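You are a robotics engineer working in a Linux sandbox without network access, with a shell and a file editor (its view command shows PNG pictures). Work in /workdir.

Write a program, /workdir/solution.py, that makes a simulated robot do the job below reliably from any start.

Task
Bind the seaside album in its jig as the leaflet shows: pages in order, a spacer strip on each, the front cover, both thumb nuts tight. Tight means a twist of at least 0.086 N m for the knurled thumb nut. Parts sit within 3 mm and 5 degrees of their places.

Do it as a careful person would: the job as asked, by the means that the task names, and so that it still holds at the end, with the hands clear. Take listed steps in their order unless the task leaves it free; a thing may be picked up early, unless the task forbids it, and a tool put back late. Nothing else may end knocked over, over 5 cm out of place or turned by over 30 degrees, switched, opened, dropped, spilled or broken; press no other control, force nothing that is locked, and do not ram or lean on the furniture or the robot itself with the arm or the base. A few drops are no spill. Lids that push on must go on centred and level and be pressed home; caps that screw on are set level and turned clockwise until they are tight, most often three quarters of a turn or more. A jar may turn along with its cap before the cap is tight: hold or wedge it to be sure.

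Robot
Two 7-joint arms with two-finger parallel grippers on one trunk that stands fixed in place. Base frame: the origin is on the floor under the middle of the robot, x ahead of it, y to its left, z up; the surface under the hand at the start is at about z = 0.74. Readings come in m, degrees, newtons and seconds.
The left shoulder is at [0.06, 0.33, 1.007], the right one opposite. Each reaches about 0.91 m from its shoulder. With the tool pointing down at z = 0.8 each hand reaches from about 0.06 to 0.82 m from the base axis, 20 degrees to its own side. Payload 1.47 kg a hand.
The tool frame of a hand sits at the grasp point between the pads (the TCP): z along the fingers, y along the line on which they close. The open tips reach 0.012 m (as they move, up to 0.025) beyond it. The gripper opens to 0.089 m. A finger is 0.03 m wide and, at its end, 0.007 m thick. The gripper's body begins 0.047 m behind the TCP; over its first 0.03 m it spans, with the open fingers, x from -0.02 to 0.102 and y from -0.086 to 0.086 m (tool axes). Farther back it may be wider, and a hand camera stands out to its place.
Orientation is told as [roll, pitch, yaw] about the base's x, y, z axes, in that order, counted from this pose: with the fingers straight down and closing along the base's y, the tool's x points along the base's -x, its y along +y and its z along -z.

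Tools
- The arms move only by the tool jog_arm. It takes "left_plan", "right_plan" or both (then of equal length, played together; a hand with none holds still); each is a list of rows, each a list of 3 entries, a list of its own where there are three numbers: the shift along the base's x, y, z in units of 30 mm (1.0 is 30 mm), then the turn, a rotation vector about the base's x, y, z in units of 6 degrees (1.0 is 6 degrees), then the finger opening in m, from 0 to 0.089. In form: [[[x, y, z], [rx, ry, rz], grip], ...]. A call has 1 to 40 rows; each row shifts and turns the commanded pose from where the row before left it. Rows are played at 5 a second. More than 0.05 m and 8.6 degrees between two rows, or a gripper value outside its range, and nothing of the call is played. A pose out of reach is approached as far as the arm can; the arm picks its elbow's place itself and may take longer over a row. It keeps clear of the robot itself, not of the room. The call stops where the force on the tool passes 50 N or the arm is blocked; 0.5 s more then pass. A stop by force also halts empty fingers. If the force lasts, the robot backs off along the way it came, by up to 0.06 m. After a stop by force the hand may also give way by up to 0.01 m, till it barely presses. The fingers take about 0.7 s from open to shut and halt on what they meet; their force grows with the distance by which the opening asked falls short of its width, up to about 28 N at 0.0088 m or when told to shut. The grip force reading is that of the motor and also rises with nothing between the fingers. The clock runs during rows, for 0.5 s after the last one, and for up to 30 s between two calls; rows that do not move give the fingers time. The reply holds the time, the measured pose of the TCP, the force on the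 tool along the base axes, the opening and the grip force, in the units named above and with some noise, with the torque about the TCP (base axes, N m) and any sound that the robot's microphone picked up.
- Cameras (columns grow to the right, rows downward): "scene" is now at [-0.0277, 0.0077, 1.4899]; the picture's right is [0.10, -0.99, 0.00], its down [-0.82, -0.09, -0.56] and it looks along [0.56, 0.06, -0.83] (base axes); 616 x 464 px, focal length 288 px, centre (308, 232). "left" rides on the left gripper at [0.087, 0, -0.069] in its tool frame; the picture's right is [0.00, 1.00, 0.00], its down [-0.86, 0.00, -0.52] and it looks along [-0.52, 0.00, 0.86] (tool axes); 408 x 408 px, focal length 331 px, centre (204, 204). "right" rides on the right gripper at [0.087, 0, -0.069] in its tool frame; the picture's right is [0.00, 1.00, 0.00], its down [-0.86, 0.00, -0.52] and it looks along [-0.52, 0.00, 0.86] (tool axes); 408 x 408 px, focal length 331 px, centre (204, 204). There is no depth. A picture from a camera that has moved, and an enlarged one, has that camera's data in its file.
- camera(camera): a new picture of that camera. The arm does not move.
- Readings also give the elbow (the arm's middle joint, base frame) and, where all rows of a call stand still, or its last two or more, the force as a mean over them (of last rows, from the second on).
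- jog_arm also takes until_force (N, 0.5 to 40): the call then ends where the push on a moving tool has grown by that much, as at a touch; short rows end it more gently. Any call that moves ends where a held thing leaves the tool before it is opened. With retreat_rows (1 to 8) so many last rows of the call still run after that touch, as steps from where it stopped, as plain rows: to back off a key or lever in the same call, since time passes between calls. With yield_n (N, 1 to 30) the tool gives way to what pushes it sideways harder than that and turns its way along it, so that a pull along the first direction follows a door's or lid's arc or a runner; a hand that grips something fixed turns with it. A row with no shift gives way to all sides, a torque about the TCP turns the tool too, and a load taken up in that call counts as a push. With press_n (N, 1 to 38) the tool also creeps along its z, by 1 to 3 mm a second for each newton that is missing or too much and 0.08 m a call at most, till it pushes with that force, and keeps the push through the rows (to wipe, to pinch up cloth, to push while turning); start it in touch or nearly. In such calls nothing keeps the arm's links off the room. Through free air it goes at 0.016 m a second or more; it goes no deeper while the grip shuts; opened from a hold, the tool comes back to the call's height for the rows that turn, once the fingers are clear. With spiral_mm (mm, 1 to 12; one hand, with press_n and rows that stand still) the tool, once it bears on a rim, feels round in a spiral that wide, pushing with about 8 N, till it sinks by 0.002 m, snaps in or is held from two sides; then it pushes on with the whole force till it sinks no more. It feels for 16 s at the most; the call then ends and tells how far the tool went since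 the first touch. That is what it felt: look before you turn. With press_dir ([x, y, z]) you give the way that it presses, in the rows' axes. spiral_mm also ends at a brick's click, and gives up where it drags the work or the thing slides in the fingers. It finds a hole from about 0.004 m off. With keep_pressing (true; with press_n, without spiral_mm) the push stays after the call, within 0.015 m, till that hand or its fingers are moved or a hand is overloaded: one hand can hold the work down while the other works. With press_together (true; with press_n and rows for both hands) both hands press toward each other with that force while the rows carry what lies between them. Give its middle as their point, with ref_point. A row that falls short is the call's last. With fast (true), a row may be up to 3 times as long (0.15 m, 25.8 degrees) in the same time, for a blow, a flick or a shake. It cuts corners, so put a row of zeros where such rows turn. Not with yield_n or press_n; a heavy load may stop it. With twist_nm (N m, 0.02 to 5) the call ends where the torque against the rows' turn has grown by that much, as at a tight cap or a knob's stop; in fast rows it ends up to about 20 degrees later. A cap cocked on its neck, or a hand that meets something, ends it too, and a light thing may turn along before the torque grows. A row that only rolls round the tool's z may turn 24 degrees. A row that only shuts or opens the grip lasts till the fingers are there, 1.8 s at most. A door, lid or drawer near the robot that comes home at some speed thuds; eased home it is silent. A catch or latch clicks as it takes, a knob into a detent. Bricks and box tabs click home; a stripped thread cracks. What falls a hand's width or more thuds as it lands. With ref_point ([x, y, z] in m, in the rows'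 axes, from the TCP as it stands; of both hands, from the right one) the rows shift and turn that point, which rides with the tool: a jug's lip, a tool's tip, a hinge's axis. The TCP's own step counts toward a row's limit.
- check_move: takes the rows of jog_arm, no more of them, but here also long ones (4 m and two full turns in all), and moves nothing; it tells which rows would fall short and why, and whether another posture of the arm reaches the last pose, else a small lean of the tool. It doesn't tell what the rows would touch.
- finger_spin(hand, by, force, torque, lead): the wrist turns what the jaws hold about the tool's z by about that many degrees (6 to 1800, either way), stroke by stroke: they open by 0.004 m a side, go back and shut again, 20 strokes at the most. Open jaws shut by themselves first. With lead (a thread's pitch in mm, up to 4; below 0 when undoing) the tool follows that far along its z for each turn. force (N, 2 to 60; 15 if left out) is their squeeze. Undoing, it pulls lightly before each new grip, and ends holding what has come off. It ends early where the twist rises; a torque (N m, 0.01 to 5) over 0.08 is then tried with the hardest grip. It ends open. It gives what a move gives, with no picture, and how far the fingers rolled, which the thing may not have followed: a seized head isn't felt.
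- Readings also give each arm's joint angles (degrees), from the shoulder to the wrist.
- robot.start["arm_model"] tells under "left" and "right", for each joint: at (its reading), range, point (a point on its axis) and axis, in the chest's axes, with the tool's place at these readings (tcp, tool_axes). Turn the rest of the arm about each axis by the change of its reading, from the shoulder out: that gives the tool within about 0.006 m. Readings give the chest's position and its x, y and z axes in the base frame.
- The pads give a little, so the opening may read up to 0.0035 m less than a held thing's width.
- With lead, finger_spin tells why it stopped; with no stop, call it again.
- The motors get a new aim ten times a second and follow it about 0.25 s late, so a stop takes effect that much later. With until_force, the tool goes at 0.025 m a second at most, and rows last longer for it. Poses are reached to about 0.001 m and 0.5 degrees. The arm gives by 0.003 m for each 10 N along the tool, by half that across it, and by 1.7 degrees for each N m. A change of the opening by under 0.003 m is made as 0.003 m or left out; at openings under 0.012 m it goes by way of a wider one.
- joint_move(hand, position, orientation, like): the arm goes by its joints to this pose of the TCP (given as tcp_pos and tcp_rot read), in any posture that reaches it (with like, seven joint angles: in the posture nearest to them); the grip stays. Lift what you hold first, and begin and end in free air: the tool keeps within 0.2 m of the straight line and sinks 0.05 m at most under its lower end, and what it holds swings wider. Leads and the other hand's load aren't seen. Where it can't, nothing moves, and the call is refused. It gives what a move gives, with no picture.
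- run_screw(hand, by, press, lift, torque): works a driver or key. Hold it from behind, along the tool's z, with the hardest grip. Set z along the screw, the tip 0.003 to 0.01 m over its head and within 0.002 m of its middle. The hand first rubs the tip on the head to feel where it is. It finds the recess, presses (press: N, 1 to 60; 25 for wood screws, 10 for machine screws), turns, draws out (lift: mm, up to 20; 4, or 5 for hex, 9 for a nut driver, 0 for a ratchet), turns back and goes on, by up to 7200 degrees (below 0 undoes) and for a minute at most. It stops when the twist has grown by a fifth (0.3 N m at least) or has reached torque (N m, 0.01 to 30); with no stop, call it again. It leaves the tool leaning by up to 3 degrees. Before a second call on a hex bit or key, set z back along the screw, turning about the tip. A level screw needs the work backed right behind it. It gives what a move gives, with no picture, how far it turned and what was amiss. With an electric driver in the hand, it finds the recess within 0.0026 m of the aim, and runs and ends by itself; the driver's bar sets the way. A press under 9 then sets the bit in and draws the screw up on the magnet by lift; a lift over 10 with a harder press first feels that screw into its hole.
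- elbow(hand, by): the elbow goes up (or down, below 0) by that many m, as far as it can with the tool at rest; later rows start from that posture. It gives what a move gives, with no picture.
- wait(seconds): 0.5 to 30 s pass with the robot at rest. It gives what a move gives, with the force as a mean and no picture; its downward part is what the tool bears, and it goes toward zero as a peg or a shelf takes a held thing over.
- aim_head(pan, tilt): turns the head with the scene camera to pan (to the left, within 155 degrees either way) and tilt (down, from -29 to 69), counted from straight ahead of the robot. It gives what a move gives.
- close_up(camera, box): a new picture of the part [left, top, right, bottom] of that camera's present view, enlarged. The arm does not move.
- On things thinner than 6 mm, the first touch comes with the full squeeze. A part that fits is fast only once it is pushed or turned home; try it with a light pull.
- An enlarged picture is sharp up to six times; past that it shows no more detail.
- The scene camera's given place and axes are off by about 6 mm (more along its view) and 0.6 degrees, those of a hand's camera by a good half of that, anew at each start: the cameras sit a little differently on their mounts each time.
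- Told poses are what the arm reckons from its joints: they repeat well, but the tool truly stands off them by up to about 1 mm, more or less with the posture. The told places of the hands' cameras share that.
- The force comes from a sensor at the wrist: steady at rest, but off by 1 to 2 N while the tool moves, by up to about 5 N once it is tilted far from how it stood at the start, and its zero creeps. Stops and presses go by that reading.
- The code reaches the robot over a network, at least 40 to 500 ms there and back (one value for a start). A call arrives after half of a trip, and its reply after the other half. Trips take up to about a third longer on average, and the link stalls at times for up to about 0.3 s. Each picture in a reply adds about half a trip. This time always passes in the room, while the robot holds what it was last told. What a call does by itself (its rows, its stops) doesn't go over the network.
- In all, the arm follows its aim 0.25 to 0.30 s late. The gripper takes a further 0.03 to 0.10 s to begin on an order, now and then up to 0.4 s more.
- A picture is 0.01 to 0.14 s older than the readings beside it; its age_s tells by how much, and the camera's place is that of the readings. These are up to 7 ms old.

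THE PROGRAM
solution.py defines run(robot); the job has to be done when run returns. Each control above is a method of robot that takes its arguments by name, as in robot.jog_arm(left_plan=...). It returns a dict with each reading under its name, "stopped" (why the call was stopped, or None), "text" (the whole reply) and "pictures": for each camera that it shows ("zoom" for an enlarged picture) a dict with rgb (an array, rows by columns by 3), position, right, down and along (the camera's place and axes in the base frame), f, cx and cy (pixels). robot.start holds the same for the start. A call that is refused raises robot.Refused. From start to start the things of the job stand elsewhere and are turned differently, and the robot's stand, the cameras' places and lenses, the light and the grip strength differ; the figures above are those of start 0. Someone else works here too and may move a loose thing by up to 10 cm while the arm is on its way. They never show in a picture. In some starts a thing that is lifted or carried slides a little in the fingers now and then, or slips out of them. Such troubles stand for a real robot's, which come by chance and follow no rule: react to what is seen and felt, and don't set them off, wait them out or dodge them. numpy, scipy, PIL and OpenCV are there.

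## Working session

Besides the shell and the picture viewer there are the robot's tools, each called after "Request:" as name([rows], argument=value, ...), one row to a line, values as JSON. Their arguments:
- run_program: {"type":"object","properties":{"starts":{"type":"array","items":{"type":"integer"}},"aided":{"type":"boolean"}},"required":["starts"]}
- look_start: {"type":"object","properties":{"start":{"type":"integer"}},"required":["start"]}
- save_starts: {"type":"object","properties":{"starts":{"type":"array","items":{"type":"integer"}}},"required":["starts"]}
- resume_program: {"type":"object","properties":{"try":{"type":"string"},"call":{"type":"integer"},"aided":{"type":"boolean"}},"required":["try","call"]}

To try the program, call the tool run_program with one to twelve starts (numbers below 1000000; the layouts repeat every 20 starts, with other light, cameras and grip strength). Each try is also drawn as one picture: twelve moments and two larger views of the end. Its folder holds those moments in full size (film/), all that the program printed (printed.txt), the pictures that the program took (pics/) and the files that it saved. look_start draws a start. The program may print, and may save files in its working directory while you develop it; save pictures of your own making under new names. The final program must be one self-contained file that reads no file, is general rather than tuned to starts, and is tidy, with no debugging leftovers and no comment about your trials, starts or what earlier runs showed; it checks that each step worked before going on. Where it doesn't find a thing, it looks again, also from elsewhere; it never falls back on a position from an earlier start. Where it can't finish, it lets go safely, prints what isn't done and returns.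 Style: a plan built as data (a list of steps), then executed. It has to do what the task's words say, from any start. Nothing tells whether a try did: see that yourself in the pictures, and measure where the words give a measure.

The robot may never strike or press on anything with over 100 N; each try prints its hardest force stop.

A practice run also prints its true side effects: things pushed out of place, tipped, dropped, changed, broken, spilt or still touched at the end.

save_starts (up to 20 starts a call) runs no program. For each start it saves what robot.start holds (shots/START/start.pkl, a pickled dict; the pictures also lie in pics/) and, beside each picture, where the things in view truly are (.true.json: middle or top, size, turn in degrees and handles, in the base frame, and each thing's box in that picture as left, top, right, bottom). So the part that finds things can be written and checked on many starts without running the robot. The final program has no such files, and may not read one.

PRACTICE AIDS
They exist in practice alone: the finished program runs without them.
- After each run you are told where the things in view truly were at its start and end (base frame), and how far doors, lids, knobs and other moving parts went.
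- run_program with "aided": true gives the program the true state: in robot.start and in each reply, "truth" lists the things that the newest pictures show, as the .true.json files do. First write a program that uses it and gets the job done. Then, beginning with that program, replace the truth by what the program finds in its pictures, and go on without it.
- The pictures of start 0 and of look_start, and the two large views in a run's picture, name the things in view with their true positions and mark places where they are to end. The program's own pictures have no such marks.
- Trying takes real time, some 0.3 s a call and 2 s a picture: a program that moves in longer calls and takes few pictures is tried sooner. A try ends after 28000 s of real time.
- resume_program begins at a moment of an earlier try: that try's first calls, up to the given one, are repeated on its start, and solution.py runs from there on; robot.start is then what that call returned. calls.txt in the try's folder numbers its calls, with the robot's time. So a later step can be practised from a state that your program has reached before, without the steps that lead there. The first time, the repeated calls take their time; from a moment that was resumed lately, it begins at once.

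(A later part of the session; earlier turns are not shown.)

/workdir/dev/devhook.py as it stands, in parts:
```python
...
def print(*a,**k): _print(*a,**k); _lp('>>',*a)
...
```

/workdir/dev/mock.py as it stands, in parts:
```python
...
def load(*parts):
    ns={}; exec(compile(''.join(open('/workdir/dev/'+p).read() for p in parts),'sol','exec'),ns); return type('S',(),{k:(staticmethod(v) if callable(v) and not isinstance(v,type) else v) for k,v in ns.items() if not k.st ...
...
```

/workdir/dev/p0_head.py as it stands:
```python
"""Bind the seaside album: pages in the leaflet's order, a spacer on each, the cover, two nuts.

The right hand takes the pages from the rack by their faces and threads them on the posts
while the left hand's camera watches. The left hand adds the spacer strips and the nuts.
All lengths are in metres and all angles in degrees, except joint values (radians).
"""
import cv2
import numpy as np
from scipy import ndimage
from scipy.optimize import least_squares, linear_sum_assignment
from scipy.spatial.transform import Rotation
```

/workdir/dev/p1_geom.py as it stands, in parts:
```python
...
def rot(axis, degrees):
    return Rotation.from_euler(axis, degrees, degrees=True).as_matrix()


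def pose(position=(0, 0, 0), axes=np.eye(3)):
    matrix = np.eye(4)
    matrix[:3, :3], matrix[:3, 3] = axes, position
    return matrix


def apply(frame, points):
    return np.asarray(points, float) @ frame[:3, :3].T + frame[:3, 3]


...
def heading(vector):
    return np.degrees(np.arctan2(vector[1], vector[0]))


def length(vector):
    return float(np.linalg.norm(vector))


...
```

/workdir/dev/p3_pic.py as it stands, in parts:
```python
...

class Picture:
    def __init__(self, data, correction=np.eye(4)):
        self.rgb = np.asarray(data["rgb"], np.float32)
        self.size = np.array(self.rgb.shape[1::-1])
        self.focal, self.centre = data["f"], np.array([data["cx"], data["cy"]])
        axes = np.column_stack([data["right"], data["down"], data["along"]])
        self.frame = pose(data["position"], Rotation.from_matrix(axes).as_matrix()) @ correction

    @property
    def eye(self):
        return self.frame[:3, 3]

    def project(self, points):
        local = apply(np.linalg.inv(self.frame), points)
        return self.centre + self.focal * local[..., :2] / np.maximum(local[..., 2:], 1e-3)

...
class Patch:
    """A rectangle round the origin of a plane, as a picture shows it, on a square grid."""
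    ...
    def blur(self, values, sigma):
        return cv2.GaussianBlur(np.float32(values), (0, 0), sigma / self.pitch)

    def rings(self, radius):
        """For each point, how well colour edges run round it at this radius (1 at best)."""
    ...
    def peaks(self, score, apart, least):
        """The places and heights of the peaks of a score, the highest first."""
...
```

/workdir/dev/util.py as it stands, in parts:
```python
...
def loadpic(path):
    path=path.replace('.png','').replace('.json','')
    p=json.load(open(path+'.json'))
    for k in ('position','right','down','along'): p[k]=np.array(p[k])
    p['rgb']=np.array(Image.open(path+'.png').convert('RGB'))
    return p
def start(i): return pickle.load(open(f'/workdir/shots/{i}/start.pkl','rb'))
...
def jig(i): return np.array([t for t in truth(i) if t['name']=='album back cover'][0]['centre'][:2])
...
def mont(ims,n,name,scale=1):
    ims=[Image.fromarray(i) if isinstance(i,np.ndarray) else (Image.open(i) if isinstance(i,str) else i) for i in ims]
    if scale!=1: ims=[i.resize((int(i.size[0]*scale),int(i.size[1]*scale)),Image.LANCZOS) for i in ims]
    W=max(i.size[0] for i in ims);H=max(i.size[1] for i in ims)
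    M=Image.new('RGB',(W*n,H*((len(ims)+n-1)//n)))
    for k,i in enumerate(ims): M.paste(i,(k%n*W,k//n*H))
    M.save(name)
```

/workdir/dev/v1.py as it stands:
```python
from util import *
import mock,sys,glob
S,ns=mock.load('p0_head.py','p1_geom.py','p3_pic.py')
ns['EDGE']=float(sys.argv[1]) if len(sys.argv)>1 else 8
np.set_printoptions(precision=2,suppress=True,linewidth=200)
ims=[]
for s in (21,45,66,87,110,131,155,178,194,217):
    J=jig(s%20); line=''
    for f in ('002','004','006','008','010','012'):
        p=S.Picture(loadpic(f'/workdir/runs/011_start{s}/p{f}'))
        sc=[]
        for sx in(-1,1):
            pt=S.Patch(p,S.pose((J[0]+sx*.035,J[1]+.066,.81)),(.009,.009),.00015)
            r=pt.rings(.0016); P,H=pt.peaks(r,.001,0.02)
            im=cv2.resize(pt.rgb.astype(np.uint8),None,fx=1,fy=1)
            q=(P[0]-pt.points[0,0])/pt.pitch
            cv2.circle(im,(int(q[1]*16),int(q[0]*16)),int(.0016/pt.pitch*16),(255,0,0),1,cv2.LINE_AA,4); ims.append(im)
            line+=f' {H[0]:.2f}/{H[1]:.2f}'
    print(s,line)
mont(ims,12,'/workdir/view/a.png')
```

View /workdir/view/a.png

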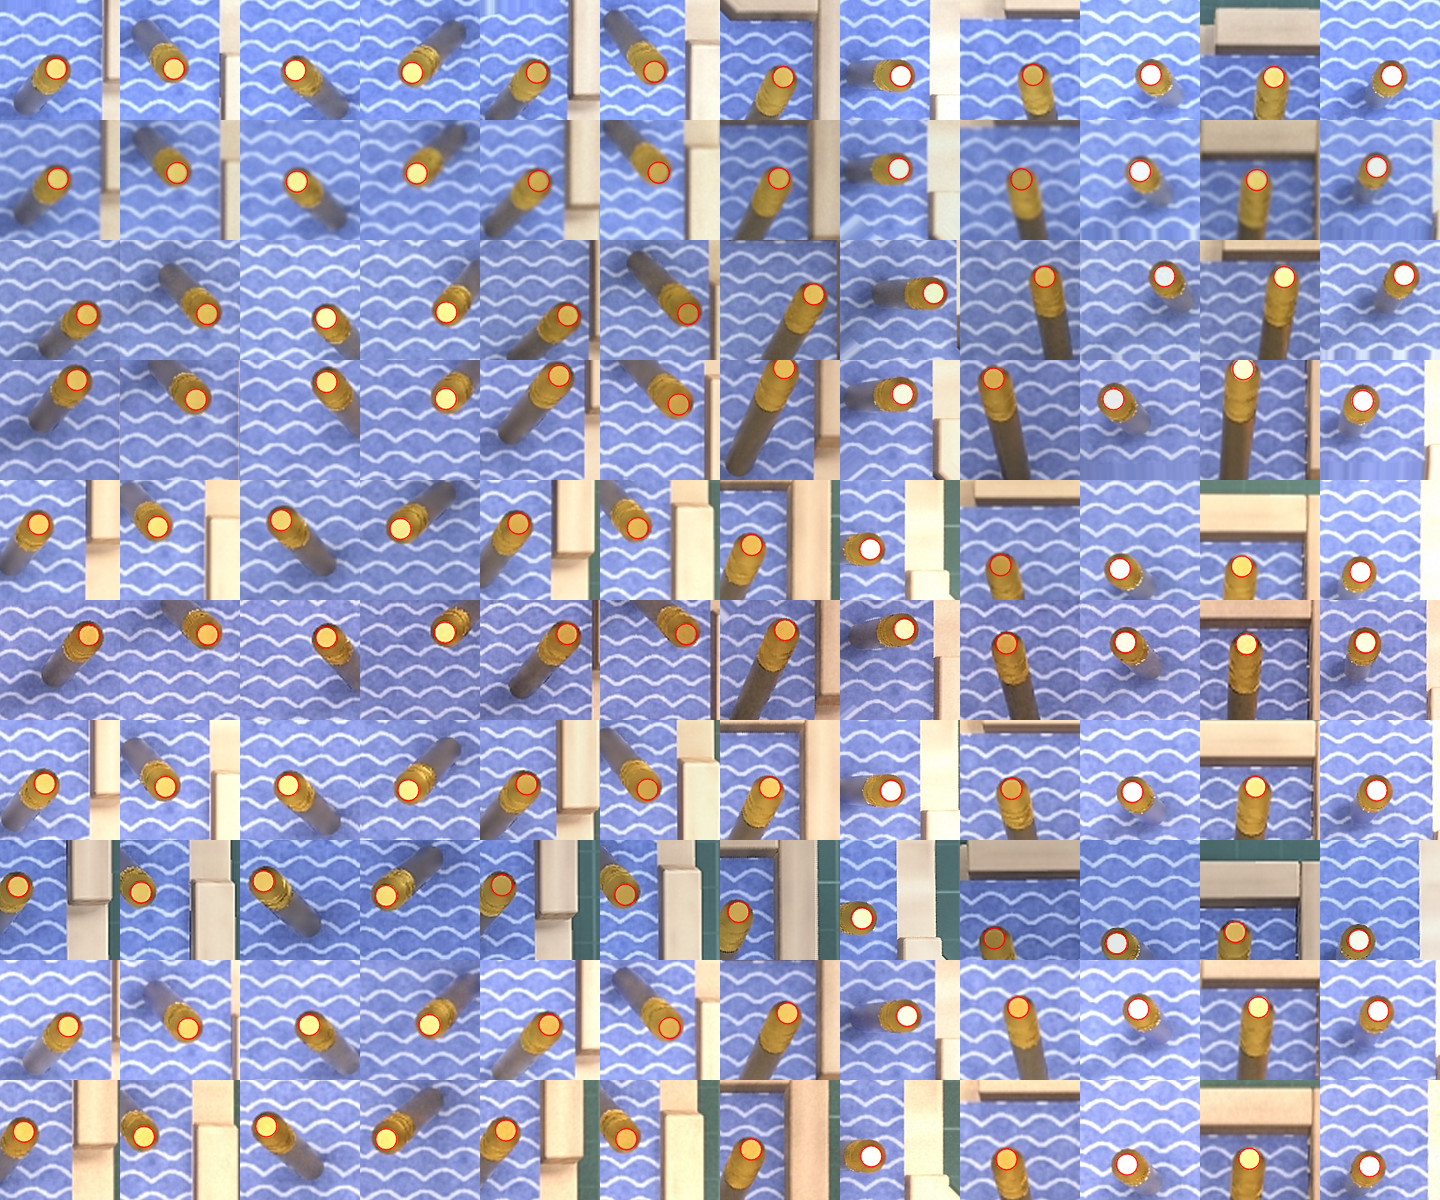

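```bash
cd /workdir/dev; python v1.py 4 | cut -c1-140; cat > v2.py <<'EOF'
from util import *
import mock,sys,glob
from scipy.optimize import least_squares
from scipy.spatial.transform import Rotation
S,ns=mock.load('p0_head.py','p1_geom.py','p3_pic.py')
ns['EDGE']=4
np.set_printoptions(precision=2,suppress=True,linewidth=200)
def onplane(p,px,z):
    d=p.frame[:3,:3]@np.append((px-p.centre)/p.focal,1); return p.eye+d*(z-p.eye[2])/d[2]
out={}
for s in (21,45,66,87,110,131,155,178,194,217):
    J=jig(s%20); obs=[]
    for f in ('002','004','006','008','010','012'):
        d=loadpic(f'/workdir/runs/011_start{s}/p{f}'); p=S.Picture(d)
        px=[]
        for sx in(-1,1):
            pt=S.Patch(p,S.pose((J[0]+sx*.035,J[1]+.066,.81)),(.011,.011),.00015)
            P,H=pt.peaks(pt.rings(.0016),.001,0.02); px.append(p.project(P[0]))
        obs.append((d,px))
    def corr(v): return S.pose(v[:3]*1e-3,Rotation.from_rotvec(v[3:6],degrees=True).as_matrix())
    def res(v,sel):
        C=corr(v); F=S.pose((J[0]+v[6]*1e-3,J[1]+.066+v[7]*1e-3,.81),S.rot('z',v[8])); T=S.apply(F,[[-.035,0,0],[.035,0,0]])
        r=[]
        for i in sel:
            d,px=obs[i]; p=S.Picture(d,C)
            r+= [(onplane(p,px[k],.81)-T[k])[:2]*1e3/.25 for k in (0,1)]
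        return np.concatenate(r+[v[:3]/3,v[3:6]/.35])
    for sel in ([0,1,2,3,4,5],[0,1,4,5]):
        v=least_squares(res,np.zeros(9),args=(sel,)).x
        r=res(v,range(6))[:-6]*.25
        print(s,v,'rms',r.std().round(2),'max',abs(r).max().round(2))
        if len(sel)==6: out[s]=corr(v)
pickle.dump(out,open('cal.pkl','wb'))
EOF
python v2.py
```

```text
21  0.92/0.52 0.89/0.54 0.94/0.55 0.92/0.56 0.85/0.55 0.85/0.53 0.84/0.50 0.90/0.50 0.71/0.54 0.94/0.54 0.90/0.54 0.93/0.61
45  0.94/0.58 0.93/0.56 0.96/0.63 0.96/0.60 0.85/0.55 0.80/0.60 0.83/0.56 0.96/0.50 0.64/0.62 0.96/0.59 0.92/0.63 0.97/0.62
66  0.92/0.47 0.90/0.51 0.95/0.55 0.95/0.51 0.89/0.57 0.82/0.57 0.89/0.54 0.95/0.47 0.88/0.53 0.96/0.49 0.94/0.60 0.96/0.57
87  0.93/0.50 0.93/0.44 0.94/0.47 0.94/0.50 0.91/0.52 0.84/0.49 0.75/0.53 0.95/0.43 0.89/0.50 0.95/0.41 0.76/0.55 0.95/0.51
110  0.92/0.46 0.93/0.46 0.94/0.53 0.94/0.49 0.88/0.55 0.87/0.54 0.86/0.44 0.94/0.48 0.80/0.49 0.94/0.50 0.88/0.50 0.95/0.59
131  0.87/0.51 0.87/0.44 0.88/0.51 0.88/0.46 0.84/0.58 0.82/0.53 0.87/0.54 0.89/0.45 0.83/0.49 0.91/0.43 0.85/0.61 0.92/0.53
155  0.89/0.55 0.90/0.48 0.90/0.53 0.93/0.51 0.81/0.54 0.84/0.50 0.87/0.48 0.92/0.47 0.79/0.53 0.94/0.51 0.88/0.48 0.93/0.54
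178  0.88/0.44 0.87/0.43 0.91/0.46 0.89/0.48 0.76/0.51 0.79/0.47 0.84/0.43 0.88/0.45 0.62/0.46 0.90/0.45 0.80/0.46 0.90/0.51
194  0.92/0.58 0.91/0.53 0.93/0.53 0.93/0.53 0.88/0.58 0.84/0.53 0.91/0.55 0.93/0.48 0.90/0.54 0.95/0.57 0.92/0.55 0.95/0.56
217  0.93/0.45 0.92/0.47 0.95/0.52 0.95/0.45 0.92/0.55 0.88/0.49 0.91/0.48 0.95/0.49 0.90/0.50 0.95/0.54 0.90/0.51 0.95/0.59
21 [ 1.56  1.37  0.47 -0.05 -0.13 -0.28  0.6   0.76 -0.09] rms 0.1 max 0.19
21 [ 1.33  1.72  0.62  0.05 -0.05 -0.28  0.54  0.77 -0.06] rms 0.11 max 0.26
45 [ 0.21 -0.61 -3.04 -0.39  0.06 -0.03 -0.96 -0.67 -0.  ] rms 0.16 max 0.31
45 [ 0.02 -1.03 -3.11 -0.53  0.12 -0.12 -0.87 -0.6   0.09] rms 0.16 max 0.41
66 [ 2.5  -2.89 -1.98 -0.09  0.06 -0.08 -0.5   0.93  0.1 ] rms 0.06 max 0.14
66 [ 2.52 -2.88 -1.9  -0.08  0.06 -0.1  -0.49  0.94  0.11] rms 0.06 max 0.19
87 [-2.8  -4.    6.22  0.22 -0.07 -0.08 -1.31  0.01 -0.02] rms 0.11 max 0.25
87 [-2.9  -3.89  6.24  0.26 -0.05 -0.03 -1.35 -0.03 -0.05] rms 0.11 max 0.3
110 [-3.01  3.06  3.05  0.17 -0.02 -0.01  0.85  0.15 -0.12] rms 0.07 max 0.18
110 [-3.13  3.32  3.09  0.24  0.02  0.    0.81  0.15 -0.11] rms 0.07 max 0.19
131 [-3.67 -1.82 -1.55  0.08 -0.03  0.03 -0.17  1.54 -0.16] rms 0.08 max 0.19
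131 [-3.33 -1.78 -1.76  0.09 -0.14  0.04 -0.12  1.51 -0.23] rms 0.09 max 0.38
155 [ 0.8  -0.21  1.6  -0.18 -0.11 -0.24  0.65 -1.27  0.27] rms 0.05 max 0.13
155 [ 0.97 -0.2   1.61 -0.17 -0.17 -0.24  0.68 -1.29  0.24] rms 0.06 max 0.16
178 [-2.61  2.35  4.46 -0.38 -0.04  0.14  0.97 -0.94  0.22] rms 0.09 max 0.19
178 [-2.7   2.7   4.52 -0.28 -0.01  0.14  0.95 -0.94  0.22] rms 0.11 max 0.23
194 [ 0.2  -1.82 -0.15  0.08  0.05  0.17  0.39 -0.76 -0.14] rms 0.08 max 0.18
194 [ 0.1  -1.49 -0.02  0.17  0.08  0.19  0.34 -0.77 -0.14] rms 0.1 max 0.26
217 [-0.17  2.7   3.9  -0.03 -0.09  0.   -0.52 -1.38 -0.  ] rms 0.14 max 0.29
217 [-0.21  3.47  3.99  0.19 -0.08  0.07 -0.63 -1.43 -0.06] rms 0.17 max 0.54
```

```bash
cd /workdir/dev; cat > v3.py <<'EOF'
from util import *
import mock,sys,glob
S,ns=mock.load('p0_head.py','p1_geom.py','p3_pic.py')
ns['EDGE']=float(sys.argv[1])
np.set_printoptions(precision=2,suppress=True,linewidth=200)
cal=pickle.load(open('cal.pkl','rb'))
ims=[]
def show(pt,P,r):
    im=pt.rgb.astype(np.uint8).copy()
    q=[(P-pt.points[0,0])@(pt.points[1,0]-pt.points[0,0])/pt.pitch**2,(P-pt.points[0,0])@(pt.points[0,1]-pt.points[0,0])/pt.pitch**2]
    cv2.circle(im,(int(q[1]*16),int(q[0]*16)),int(r/pt.pitch*16),(255,0,0),1,cv2.LINE_AA,4); ims.append(cv2.resize(im,(110,110)))
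for s in (21,45,66,87,110,131,155,178,194,217):
    J=jig(s%20); line=''
    for f,ys,pitch in (('023',(.14,.192,.244,.296),.0004),('025',(.14,),.0002)):
        p=S.Picture(loadpic(f'/workdir/runs/011_start{s}/p{f}'),cal[s])
        for y in ys:
          ps=[]
          for sx in(-1,1):
            pt=S.Patch(p,S.pose((J[0]+.02+sx*.035,J[1]+y,.764)),(.009,.009),pitch)
            P,H=pt.peaks(pt.rings(.0032),.001,0.02); show(pt,P[0],.0032); ps.append(P[0])
            line+=f' {H[0]:.2f}/{H[1]:.2f}'
          line+=f' ({S.length(ps[0]-ps[1])*1e3:.1f})'
    T=[t for t in loadpic(f'/workdir/runs/011_start{s}/p028')['truth'] if 'nut' in t['name']]
    for f,pitch,tt in (('027',.0005,T),('030',.0003,T[:1])):
        p=S.Picture(loadpic(f'/workdir/runs/011_start{s}/p{f}'),cal[s])
        for t in tt:
            pt=S.Patch(p,S.pose((*t['centre'][:2],.762)),(.018,.018),pitch)
            P,H=pt.peaks(pt.rings(.0078),.001,0.02); show(pt,P[0],.0078)
            line+=f' N{H[0]:.2f}/{H[1]:.2f}'
    print(s,line)
mont(ims,13,'/workdir/view/a.png')
EOF
python v3.py 4
```

```text
21  0.94/0.19 0.94/0.16 (70.0) 0.93/0.19 0.96/0.17 (70.1) 0.94/0.20 0.94/0.19 (70.1) 0.93/0.20 0.95/0.16 (70.0) 0.95/0.21 0.96/0.15 (70.1) N0.90/0.55 N0.91/0.43 N0.89/0.37
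45  0.95/0.10 0.97/0.11 (69.8) 0.96/0.12 0.96/0.12 (69.7) 0.95/0.10 0.97/0.12 (69.8) 0.95/0.14 0.96/0.11 (69.9) 0.97/0.13 0.97/0.11 (69.8) N0.92/0.50 N0.94/0.27 N0.92/0.35
66  0.95/0.20 0.94/0.21 (70.0) 0.96/0.17 0.94/0.23 (70.1) 0.94/0.20 0.96/0.21 (70.1) 0.93/0.22 0.94/0.22 (70.0) 0.96/0.11 0.96/0.11 (70.1) N0.90/0.52 N0.92/0.36 N0.89/0.34
87  0.95/0.10 0.94/0.09 (70.1) 0.93/0.16 0.94/0.11 (70.1) 0.92/0.10 0.95/0.08 (70.1) 0.93/0.13 0.94/0.09 (70.1) 0.96/0.08 0.95/0.09 (70.2) N0.91/0.53 N0.90/0.27 N0.91/0.30
110  0.94/0.17 0.94/0.13 (70.0) 0.95/0.15 0.96/0.17 (70.1) 0.95/0.16 0.95/0.23 (70.0) 0.93/0.14 0.95/0.15 (70.2) 0.96/0.09 0.96/0.09 (70.2) N0.93/0.27 N0.93/0.28 N0.88/0.39
131  0.90/0.18 0.92/0.21 (69.9) 0.92/0.26 0.93/0.26 (70.0) 0.90/0.20 0.93/0.20 (70.0) 0.89/0.24 0.91/0.23 (69.8) 0.92/0.20 0.92/0.20 (69.9) N0.90/0.46 N0.91/0.34 N0.89/0.36
155  0.93/0.16 0.93/0.15 (69.9) 0.93/0.19 0.94/0.17 (69.9) 0.94/0.18 0.93/0.16 (70.0) 0.92/0.19 0.93/0.16 (70.0) 0.95/0.21 0.95/0.18 (69.9) N0.92/0.47 N0.92/0.31 N0.87/0.40
178  0.91/0.15 0.93/0.15 (70.0) 0.88/0.17 0.92/0.16 (69.9) 0.93/0.18 0.93/0.17 (69.9) 0.91/0.21 0.91/0.17 (70.0) 0.91/0.17 0.92/0.15 (69.9) N0.89/0.51 N0.92/0.35 N0.84/0.38
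194  0.95/0.11 0.95/0.13 (70.1) 0.94/0.15 0.95/0.15 (70.1) 0.94/0.15 0.95/0.19 (70.1) 0.95/0.13 0.95/0.13 (70.1) 0.97/0.10 0.95/0.12 (70.1) N0.92/0.29 N0.92/0.21 N0.89/0.32
217  0.94/0.20 0.95/0.17 (70.0) 0.95/0.22 0.96/0.22 (70.1) 0.93/0.20 0.95/0.25 (70.0) 0.93/0.20 0.95/0.22 (70.2) 0.96/0.23 0.95/0.21 (70.2) N0.93/0.19 N0.93/0.48 N0.89/0.39
```

View /workdir/view/a.png

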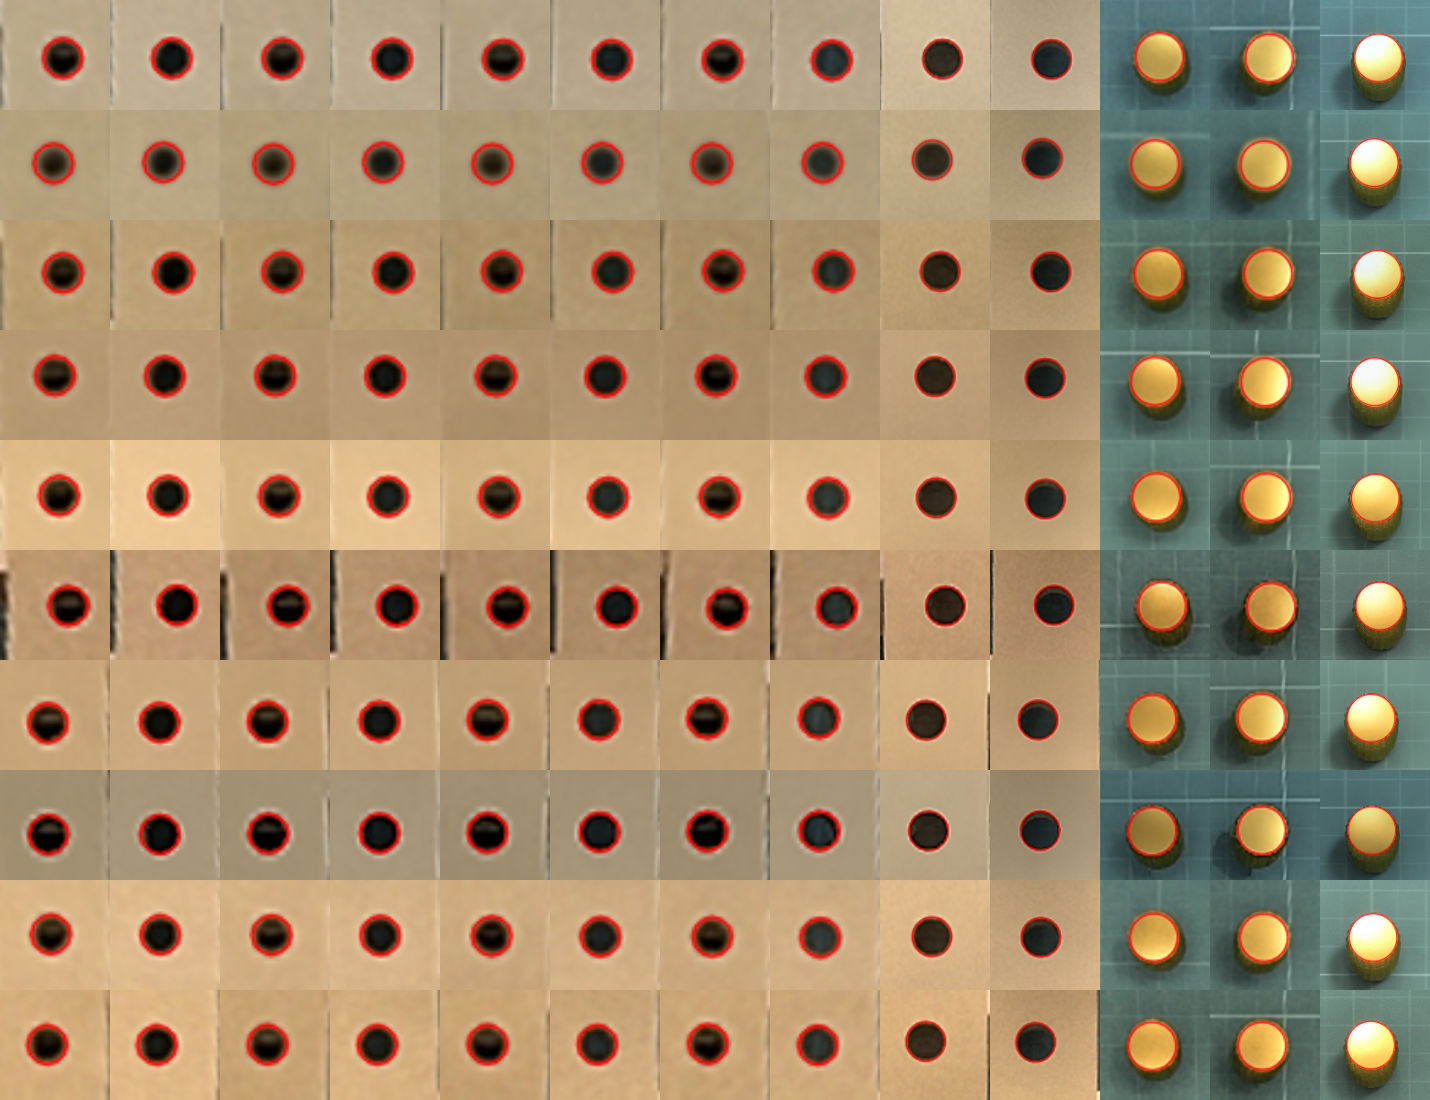

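```bash
cd /workdir/dev; cat > v4.py <<'EOF'
from util import *
import mock,sys,glob
S,ns=mock.load('p0_head.py','p1_geom.py','p3_pic.py')
ns['EDGE']=float(sys.argv[1])
np.set_printoptions(precision=2,suppress=True,linewidth=200)
ims=[]
def show(pt,P,r):
    im=pt.rgb.astype(np.uint8).copy()
    q=[(P-pt.points[0,0])@(pt.points[1,0]-pt.points[0,0])/pt.pitch**2,(P-pt.points[0,0])@(pt.points[0,1]-pt.points[0,0])/pt.pitch**2]
    cv2.circle(im,(int(q[1]*16),int(q[0]*16)),int(r/pt.pitch*16),(255,0,0),1,cv2.LINE_AA,4); ims.append(cv2.resize(im,(140,140)))
J=jig(14)
for fs in (('014','017'),('051','054'),('089','092'),('126','129'),('163','166')):
    line=''
    for f,z in zip(fs,(.817,.805)):
        p=S.Picture(loadpic(f'/workdir/runs/008_start14/p{f}')); ps=[]
        for sx in(-1,1):
            pt=S.Patch(p,S.pose((J[0]+sx*.035,J[1]+.066,z),S.rot('x',-13)),(.011,.011),.0002)
            P,H=pt.peaks(pt.rings(.0032),.001,0.02); show(pt,P[0],.0032); ps.append(P[0])
            line+=f' {H[0]:.2f}/{H[1]:.2f}'
        line+=f' ({S.length(ps[0]-ps[1])*1e3:.1f})'
    print(fs,line)
for f in ('033','071','108','145'):
    d=loadpic(f'/workdir/runs/008_start14/p{f}'); p=S.Picture(d); ps=[]; line=''
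    for sx in(-1,1):
        pt=S.Patch(p,S.pose((J[0]+sx*.035,J[1]+.066,.816)),(.009,.009),.0002)
        P,H=pt.peaks(pt.rings(.0032),.001,0.02); show(pt,P[0],.0032); ps.append(P[0]); line+=f' {H[0]:.2f}/{H[1]:.2f}'
    print(f,line,S.length(ps[0]-ps[1])*1e3)
mont(ims,8,'/workdir/view/a.png')
ims=[]
for s in (21,45,66,87,110,131,155,178,194,217):
    ims.append(Image.open(f'/workdir/runs/011_start{s}/p033.png').resize((480,362)))
mont(ims,4,'/workdir/view/b.png')
EOF
python v4.py 4
```

```text
('014', '017')  0.90/0.23 0.89/0.31 (68.6) 0.88/0.24 0.91/0.20 (71.9)
('051', '054')  0.85/0.28 0.84/0.32 (68.5) 0.52/0.50 0.59/0.53 (70.5)
('089', '092')  0.86/0.28 0.85/0.28 (69.1) 0.73/0.35 0.80/0.27 (68.7)
('126', '129')  0.87/0.24 0.79/0.28 (68.8) 0.58/0.56 0.67/0.41 (69.2)
('163', '166')  0.82/0.21 0.78/0.37 (69.0) 0.70/0.14 0.80/0.16 (72.9)
033  0.78/0.24 0.75/0.21 69.16455836231053
071  0.83/0.34 0.92/0.18 68.83493392515832
108  0.84/0.27 0.93/0.20 68.44449272394627
145  0.80/0.28 0.93/0.14 69.21455829615793
```

View /workdir/view/a.png

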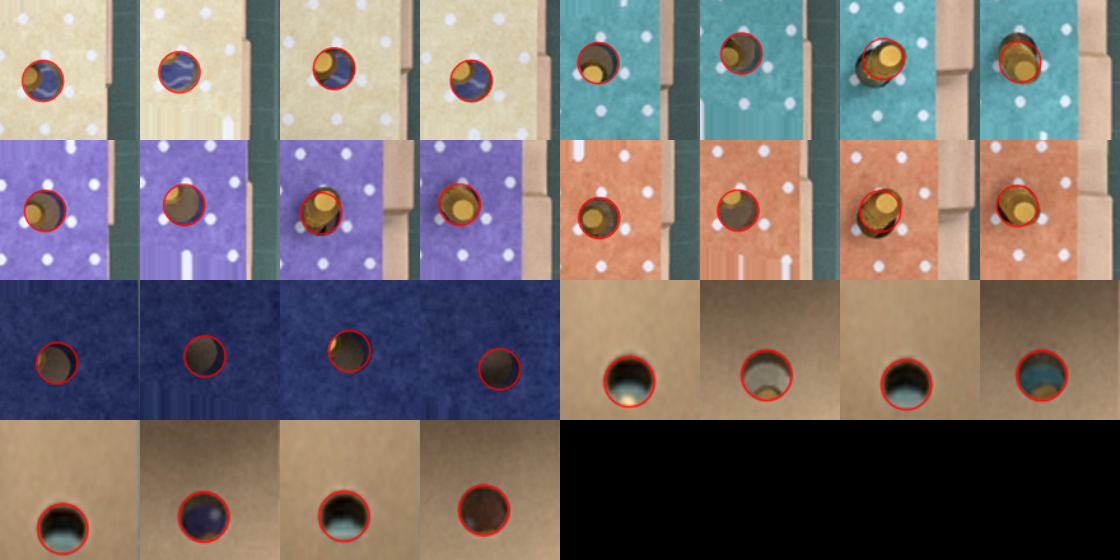

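View /workdir/view/b.png

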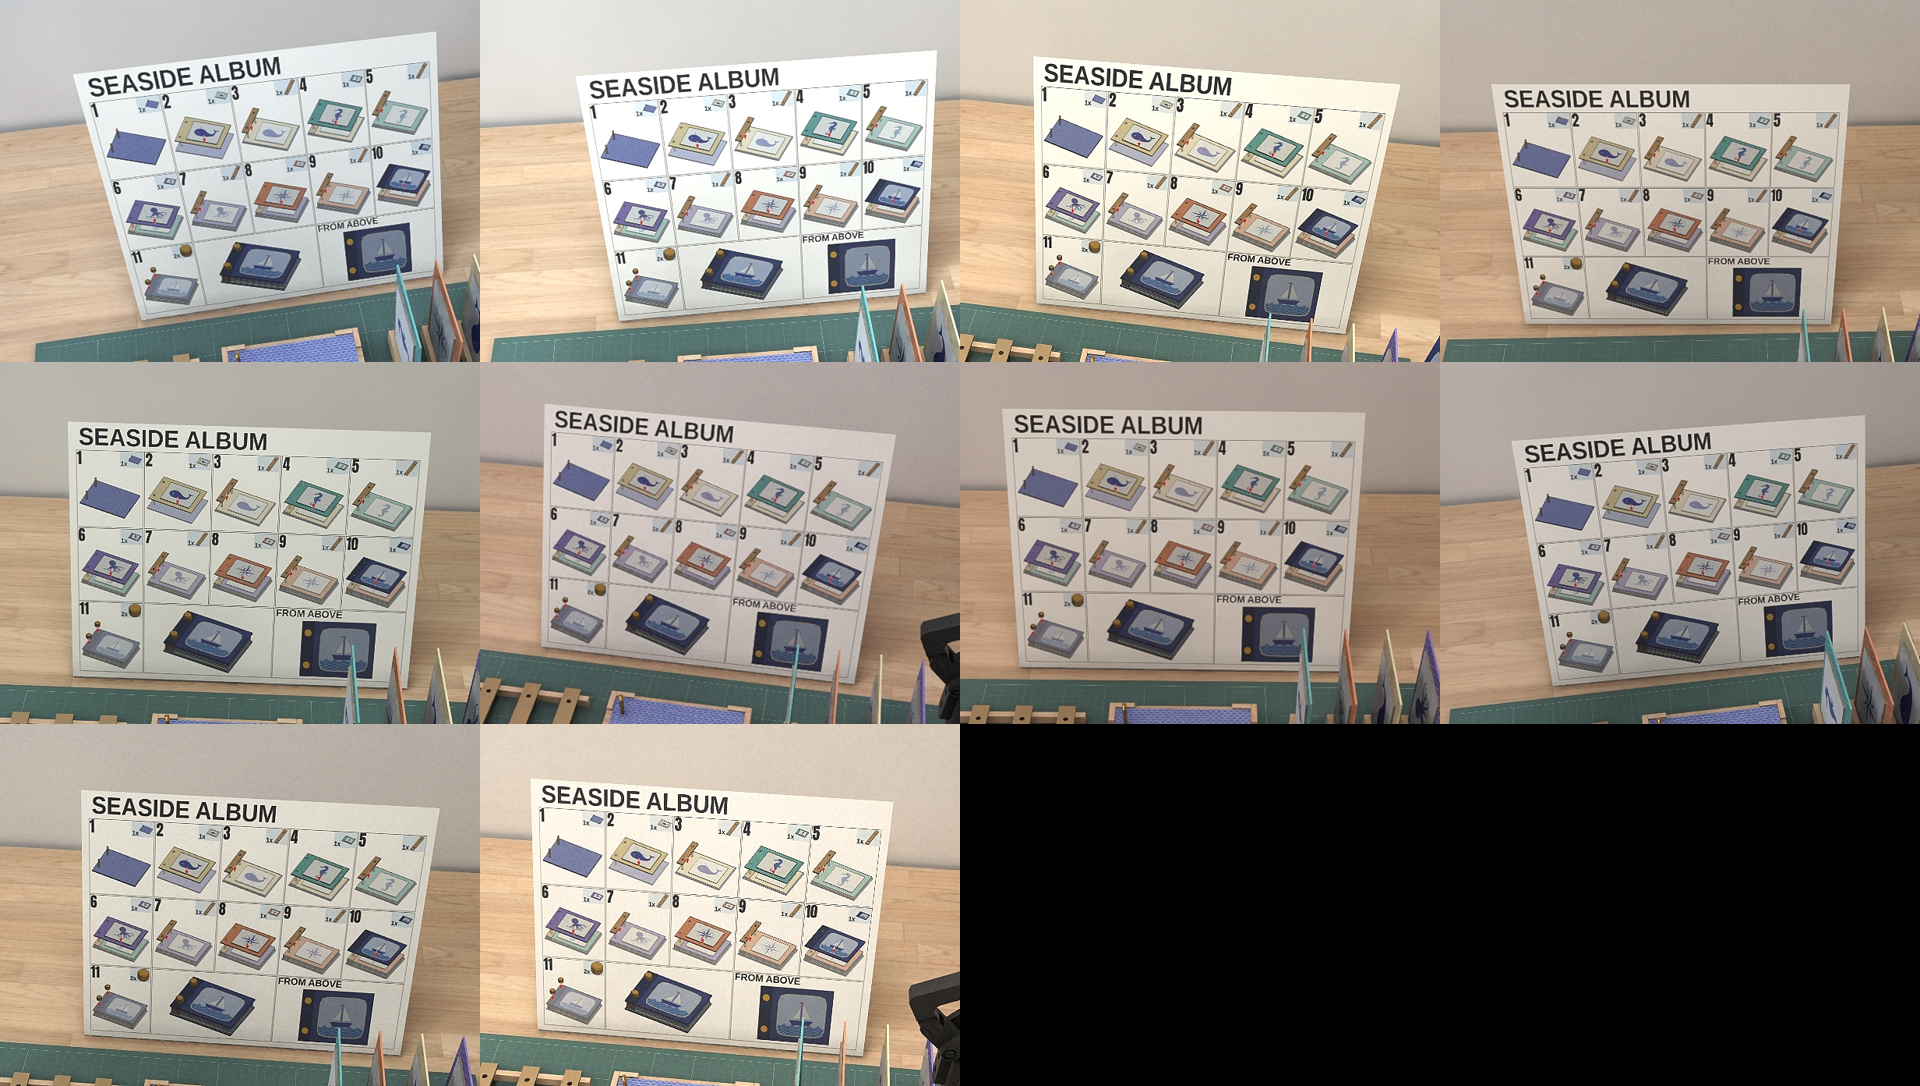

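```bash
cd /workdir/dev; grep -n "^1[56] \|^16[45] \|^5[23] \|^3[34] " /workdir/runs/008_start14/printed.txt | cut -c1-260; cat > p0_head.py <<'EOF'
"""Bind the seaside album: pages in the leaflet's order, a spacer on each, the cover, two nuts.

The right hand takes the cards from the rack by their faces and threads them on the posts while
the left hand's camera watches. The left hand adds the spacer strips and the nuts.
Lengths are in metres and angles in degrees, except joint values (radians).
"""
from dataclasses import dataclass
from itertools import combinations

import cv2
import numpy as np
from scipy import ndimage
from scipy.optimize import least_squares, linear_sum_assignment
from scipy.spatial.transform import Rotation

# ---------------------------------------------------------------------------------------------
# The kit. The jig's frame lies in the middle of the back cover's face, with y toward the spine.
# A card's or a strip's frame lies on its face, between its holes.

BENCH_Z = 0.74
JIG_HEIGHT = 0.038
MAT = -0.029
POST_HEIGHT, POST_OFFSET, SPACING = 0.032, 0.066, 0.07
PAIR = np.array([[-SPACING / 2, 0, 0], [SPACING / 2, 0, 0]])
TIP_RADIUS, HOLE_RADIUS = 0.0016, 0.0032
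SLOT_LENGTH, SLOT_WIDTH, SLOT_TOP = 0.13, 0.017, -0.008
STRIP_WIDTH, STRIP_THICKNESS, STRIP_TOP = 0.02, 0.003, -0.014
NUT_WIDTH, NUT_HEIGHT, NUT_TOP_RADIUS = 0.018, 0.013, 0.0078


@dataclass(frozen=True)
class Card:
    name: str
    hue: float
    length: float = 0.152
    width: float = 0.114
    thickness: float = 0.002


PAGES = [Card("compass page", 18), Card("whale page", 50), Card("seahorse page", 178),
         Card("octopus page", 258)]
COVER = Card("front cover", 228, length=0.158, width=0.12, thickness=0.003)
LAYER = PAGES[0].thickness + STRIP_THICKNESS

EOF
cat > p4_find.py <<'EOF'


def shares(rgb):
    """The shares of red, green and blue in each colour."""
    return np.moveaxis(rgb / (rgb.sum(-1, keepdims=True) + 20), -1, 0)


def hue_and_saturation(rgb):
    hsv = cv2.cvtColor(np.float32(rgb).reshape(-1, 1, 3), cv2.COLOR_RGB2HSV).reshape(np.shape(rgb))
    return hsv[..., 0], hsv[..., 1]


def hue_gap(first, second):
    return abs((first - second + 180) % 360 - 180)


def find_back_cover(picture):
    """The jig's frame, roughly: a blue rectangle with green mat before it. None if unseen."""
    patch = Patch(picture, pose((0.55, 0, BENCH_Z + JIG_HEIGHT)), (0.4, 0.5), 0.002)
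    red, green, blue = shares(patch.rgb)
    is_blue = patch.seen & (blue - np.maximum(red, green) > 0.07)
    is_mat = (green - red > 0.04) & ~is_blue
    cover = ndimage.uniform_filter(np.float32(is_blue), (60, 79))
    before = np.roll(ndimage.uniform_filter(np.float32(is_mat), (30, 120)), 62, axis=0)
    score = cover * before
    if score.max() < 0.35:
        return None
    labels = ndimage.label(ndimage.binary_opening(is_blue, iterations=2))[0]
    peak = patch.local.reshape(-1, 3)[score.argmax()]
    near = np.linalg.norm(patch.local - peak, axis=2) < 0.11
    label = np.bincount(labels[near & (labels > 0)]).argmax()
    middle, sides, angle = cv2.minAreaRect(np.float32(patch.points[near & (labels == label), :2]))
    if abs(min(sides) - COVER.width) > 0.02 or abs(max(sides) - COVER.length) > 0.02:
        return None
    return pose((*middle, BENCH_Z + JIG_HEIGHT), rot("z", (angle + 45) % 90 - 45))


def find_bench_end(picture, jig):
    """How far to the right the bench's wood is seen to go; the wall stands no nearer."""
    patch = Patch(picture, pose(jig[:3, 3] + (0.08, -0.7, -JIG_HEIGHT)), (0.25, 0.35), 0.004)
    red, _, blue = shares(patch.rgb)
    warmth = patch.blur(red - blue, 0.003)
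    beside_mat = np.percentile(warmth[:, -20:], 85)
    is_wood = (patch.seen & (warmth > 0.75 * beside_mat)).mean(0) > 0.1
    end = np.nonzero(~ndimage.binary_dilation(is_wood, iterations=2))[0].max(initial=0)
    return patch.points[0, min(end + 3, len(is_wood) - 1), 1]


LEAFLET = pose((0.26, 0, 0.095), rot("y", -54))


def find_page_order(picture, jig):
    """The pages in the order in which the leaflet's drawings show their colours, or None."""
    patch = Patch(picture, jig @ LEAFLET, (0.2, 0.3), 0.001)
    paper = np.median(patch.rgb[100:-100, 150:-150], axis=(0, 1))
    hue, saturation = hue_and_saturation(patch.blur(patch.rgb / paper, 0.0007))
    labels, _ = ndimage.label(patch.seen & (saturation > 0.17))
    drawings = np.bincount(labels.ravel()) * patch.pitch ** 2 < 0.006
    drawings[np.r_[0, labels[0], labels[-1], labels[:, 0], labels[:, -1]]] = False
    places = {}
    for page in PAGES:
        match = drawings[labels] * saturation * np.exp(-(hue_gap(hue, page.hue) / 12) ** 2)
        found, _ = patch.peaks(patch.blur(match, 0.015), 0.05, 0.02)
        if not len(found):
            return None
        up, left, _ = apply(np.linalg.inv(jig @ LEAFLET), found[0])
        places[page] = -5 * up - left
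        print(page.name, _, up, left, patch.peaks(patch.blur(match, 0.015), 0.05, 0.002)[1][:3])
    if np.diff(sorted(places.values())).min() < 0.09:
        return None
    return sorted(PAGES, key=places.get)
EOF
sed -i 's/^class Picture:/EDGE = 4.0\n\n\nclass Picture:/' p3_pic.py
cat > v5.py <<'EOF'
from util import *
import mock,sys,glob
S,ns=mock.load('p0_head.py','p1_geom.py','p3_pic.py','p4_find.py')
np.set_printoptions(precision=3,suppress=True,linewidth=200)
def one(s,d):
    p=S.Picture(d); J=jig(s%20); F=S.find_back_cover(p)
    if F is None: print(s,None); F=S.pose((*J,.778))
    print(s,((F[:2,3]-J)*1e3).round(),round(S.heading(F[:3,0]),1),'wall',round((S.find_bench_end(p,F)-J[1])*1e3),end=' | ')
    return F
for s in range(20): one(s,start(s)['pictures']['scene'])
print()
ns['print']=lambda n,_,u,l,h: print(n[:4],round(u*1e3),round(l*1e3),h,end=' ')
for s in (21,45,66,87,110,131,155,178,194,217):
    F=one(s,loadpic(f'/workdir/runs/011_start{s}/p032'))
    o=S.find_page_order(S.Picture(loadpic(f'/workdir/runs/011_start{s}/p033')),F); print(o and [c.name[0] for c in o])
EOF
python v5.py
```

```text
15:15 jog_a r t=28.2 p=[0.4323, 0.0516, 0.8205] r=[78.1, -5.2, -23.4] F=[-0.1, -1.1, -1.3] T=[0.25, -0.06, 0.14] w=0.0019 g=20.5 q=[91, 37, -52, 35, 156, 80, 115] {'until_force': 3} STOP stopped in row 7 (right hand): the force on the tool changed by as much a
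16:16 wait l t=29.4 p=[0.5003, 0.1501, 0.9101] r=[0.1, -0.1, 89.8] F=[-0.1, -0.1, -0.2] T=[0.02, -0.02, 0.0] w=0.0888 g=0.1 q=[-6, 5, -17, 59, 2, 54, 67] {'seconds': 0.5}  
33:33 camera left 
34:34 jog_a l t=60.7 p=[0.5003, 0.0961, 0.8096] r=[0.1, -0.3, 179.8] F=[0.2, 0.0, 0.4] T=[-0.01, 0.01, 0.01] w=0.02 g=18.4 q=[-18, 19, -11, 59, 5, 41, -31] {'until_force': 3}  
52:52 jog_a r t=90.2 p=[0.4324, 0.0504, 0.8099] r=[78.0, -5.5, -23.4] F=[0.2, -1.4, -1.7] T=[0.23, -0.06, 0.06] w=0.0019 g=20.3 q=[84, 35, -46, 36, 155, 80, 111] {'until_force': 3}  
53:53 wait l t=91.4 p=[0.5008, 0.1507, 0.9094] r=[-0.1, 0.1, 90.0] F=[-0.1, -0.1, 0.0] T=[0.02, -0.01, 0.0] w=0.0301 g=0.0 q=[-7, 5, -16, 59, 2, 54, 67] {'seconds': 0.5}  
164:164 jog_a r t=262.7 p=[0.43, 0.0507, 0.8217] r=[78.6, -5.2, -23.3] F=[0.4, -1.1, -0.9] T=[0.23, -0.06, 0.13] w=0.0029 g=20.8 q=[157, -40, -127, 40, 141, 48, 69] {'until_force': 3} STOP stopped in row 7 (right hand): the force on the tool changed by as much
165:165 wait l t=263.9 p=[0.5, 0.1494, 0.9093] r=[0.2, 0.3, 90.2] F=[0.1, -0.1, 0.3] T=[0.01, 0.03, 0.01] w=0.0301 g=0.0 q=[-6, 5, -17, 59, 1, 54, 67] {'seconds': 0.5}  
0 [ 1. -4.] -1.2 wall -658 | 1 [-6. -2.] 0.0 wall -664 | 2 [-3.  2.] 0.0 wall -668 | 3 [-5. -0.] 0.0 wall -662 | 4 [-14.   3.] 0.0 wall -655 | 5 [10. -1.] 0.0 wall -663 | 6 [-5.  2.] 0.0 wall -664 | 7 [-1. -5.] 0.0 wall -663 | 8 [-3.  1.] 0.0 wall -649 | 9 [5. 2.] 0.0 wall -664 | 10 [19.  4.] 0.0 wall -670 | 11 [-3.  3.] 0.0 wall -651 | 12 [-8.  5.] 0.0 wall -653 | 13 [ 6. -8.] 0.0 wall -670 | 14 [-7.  1.] 0.0 wall -653 | 15 [13. 11.] 0.0 wall -651 | 16 [ 2. -1.] 0.0 wall -667 | 17 [-3. -1.] 0.0 wall -655 | 18 [-7.  5.] 0.0 wall -649 | 19 [ 2. -0.] 0.0 wall -654 | 
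21 [20. -2.] 0.0 wall -684 | comp -17 3 [0.113 0.059 0.021] whal 73 92 [0.041 0.017 0.008] seah 75 -82 [0.08] octo -19 174 [0.052 0.007 0.002] ['w', 's', 'o', 'c']
45 [ 8. -0.] 0.0 wall -666 | comp -20 -23 [0.112 0.058 0.02 ] whal 67 63 [0.041 0.018 0.008] seah 70 -106 [0.079] octo -24 144 [0.051 0.008 0.002] ['w', 's', 'o', 'c']
66 [-4.  5.] 0.0 wall -669 | comp -19 -16 [0.118 0.022 0.019] whal 67 72 [0.046 0.02  0.009] seah 72 -97 [0.077] octo -23 152 [0.061 0.01  0.002] ['w', 's', 'o', 'c']
87 [-11.  -3.] 0.0 wall -657 | comp -27 36 [0.114 0.062 0.023] whal 61 119 [0.043 0.017 0.008] seah 59 -46 [0.075] octo -25 199 [0.057 0.009 0.003] ['w', 's', 'o', 'c']
110 [-5.  3.] 0.0 wall -659 | comp -17 6 [0.115 0.028 0.021] whal 72 90 [0.046 0.019 0.009] seah 72 -77 [0.079] octo -16 172 [0.055 0.009 0.002] ['w', 's', 'o', 'c']
131 [16.  3.] 0.0 wall -663 | comp -19 18 [0.112 0.062 0.036] whal 69 104 [0.041 0.014 0.007] seah 70 -63 [0.074] octo -19 183 [0.059 0.011 0.003] ['w', 's', 'o', 'c']
155 [16. 13.] 1.1 wall -661 | comp -12 21 [0.118 0.065 0.03 ] whal 78 106 [0.046 0.017 0.008] seah 78 -63 [0.076] octo -11 187 [0.063 0.013 0.003] ['w', 's', 'o', 'c']
178 [10.  4.] 0.0 wall -650 | comp -25 8 [0.115 0.061 0.022] whal 63 92 [0.041 0.016 0.007] seah 63 -75 [0.078] octo -24 172 [0.058 0.011 0.003] ['w', 's', 'o', 'c']
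194 [-6.  2.] 0.0 wall -652 | comp -21 -10 [0.115 0.04  0.021] whal 66 73 [0.047 0.02  0.009] seah 66 -92 [0.077] octo -21 153 [0.059 0.007 0.003] ['w', 's', 'o', 'c']
217 [-1.  7.] 0.0 wall -655 | comp -22 18 [0.114 0.059 0.022] whal 67 102 [0.041 0.02  0.01 ] seah 67 -65 [0.074] octo -20 183 [0.063 0.008] ['w', 's', 'o', 'c']
```

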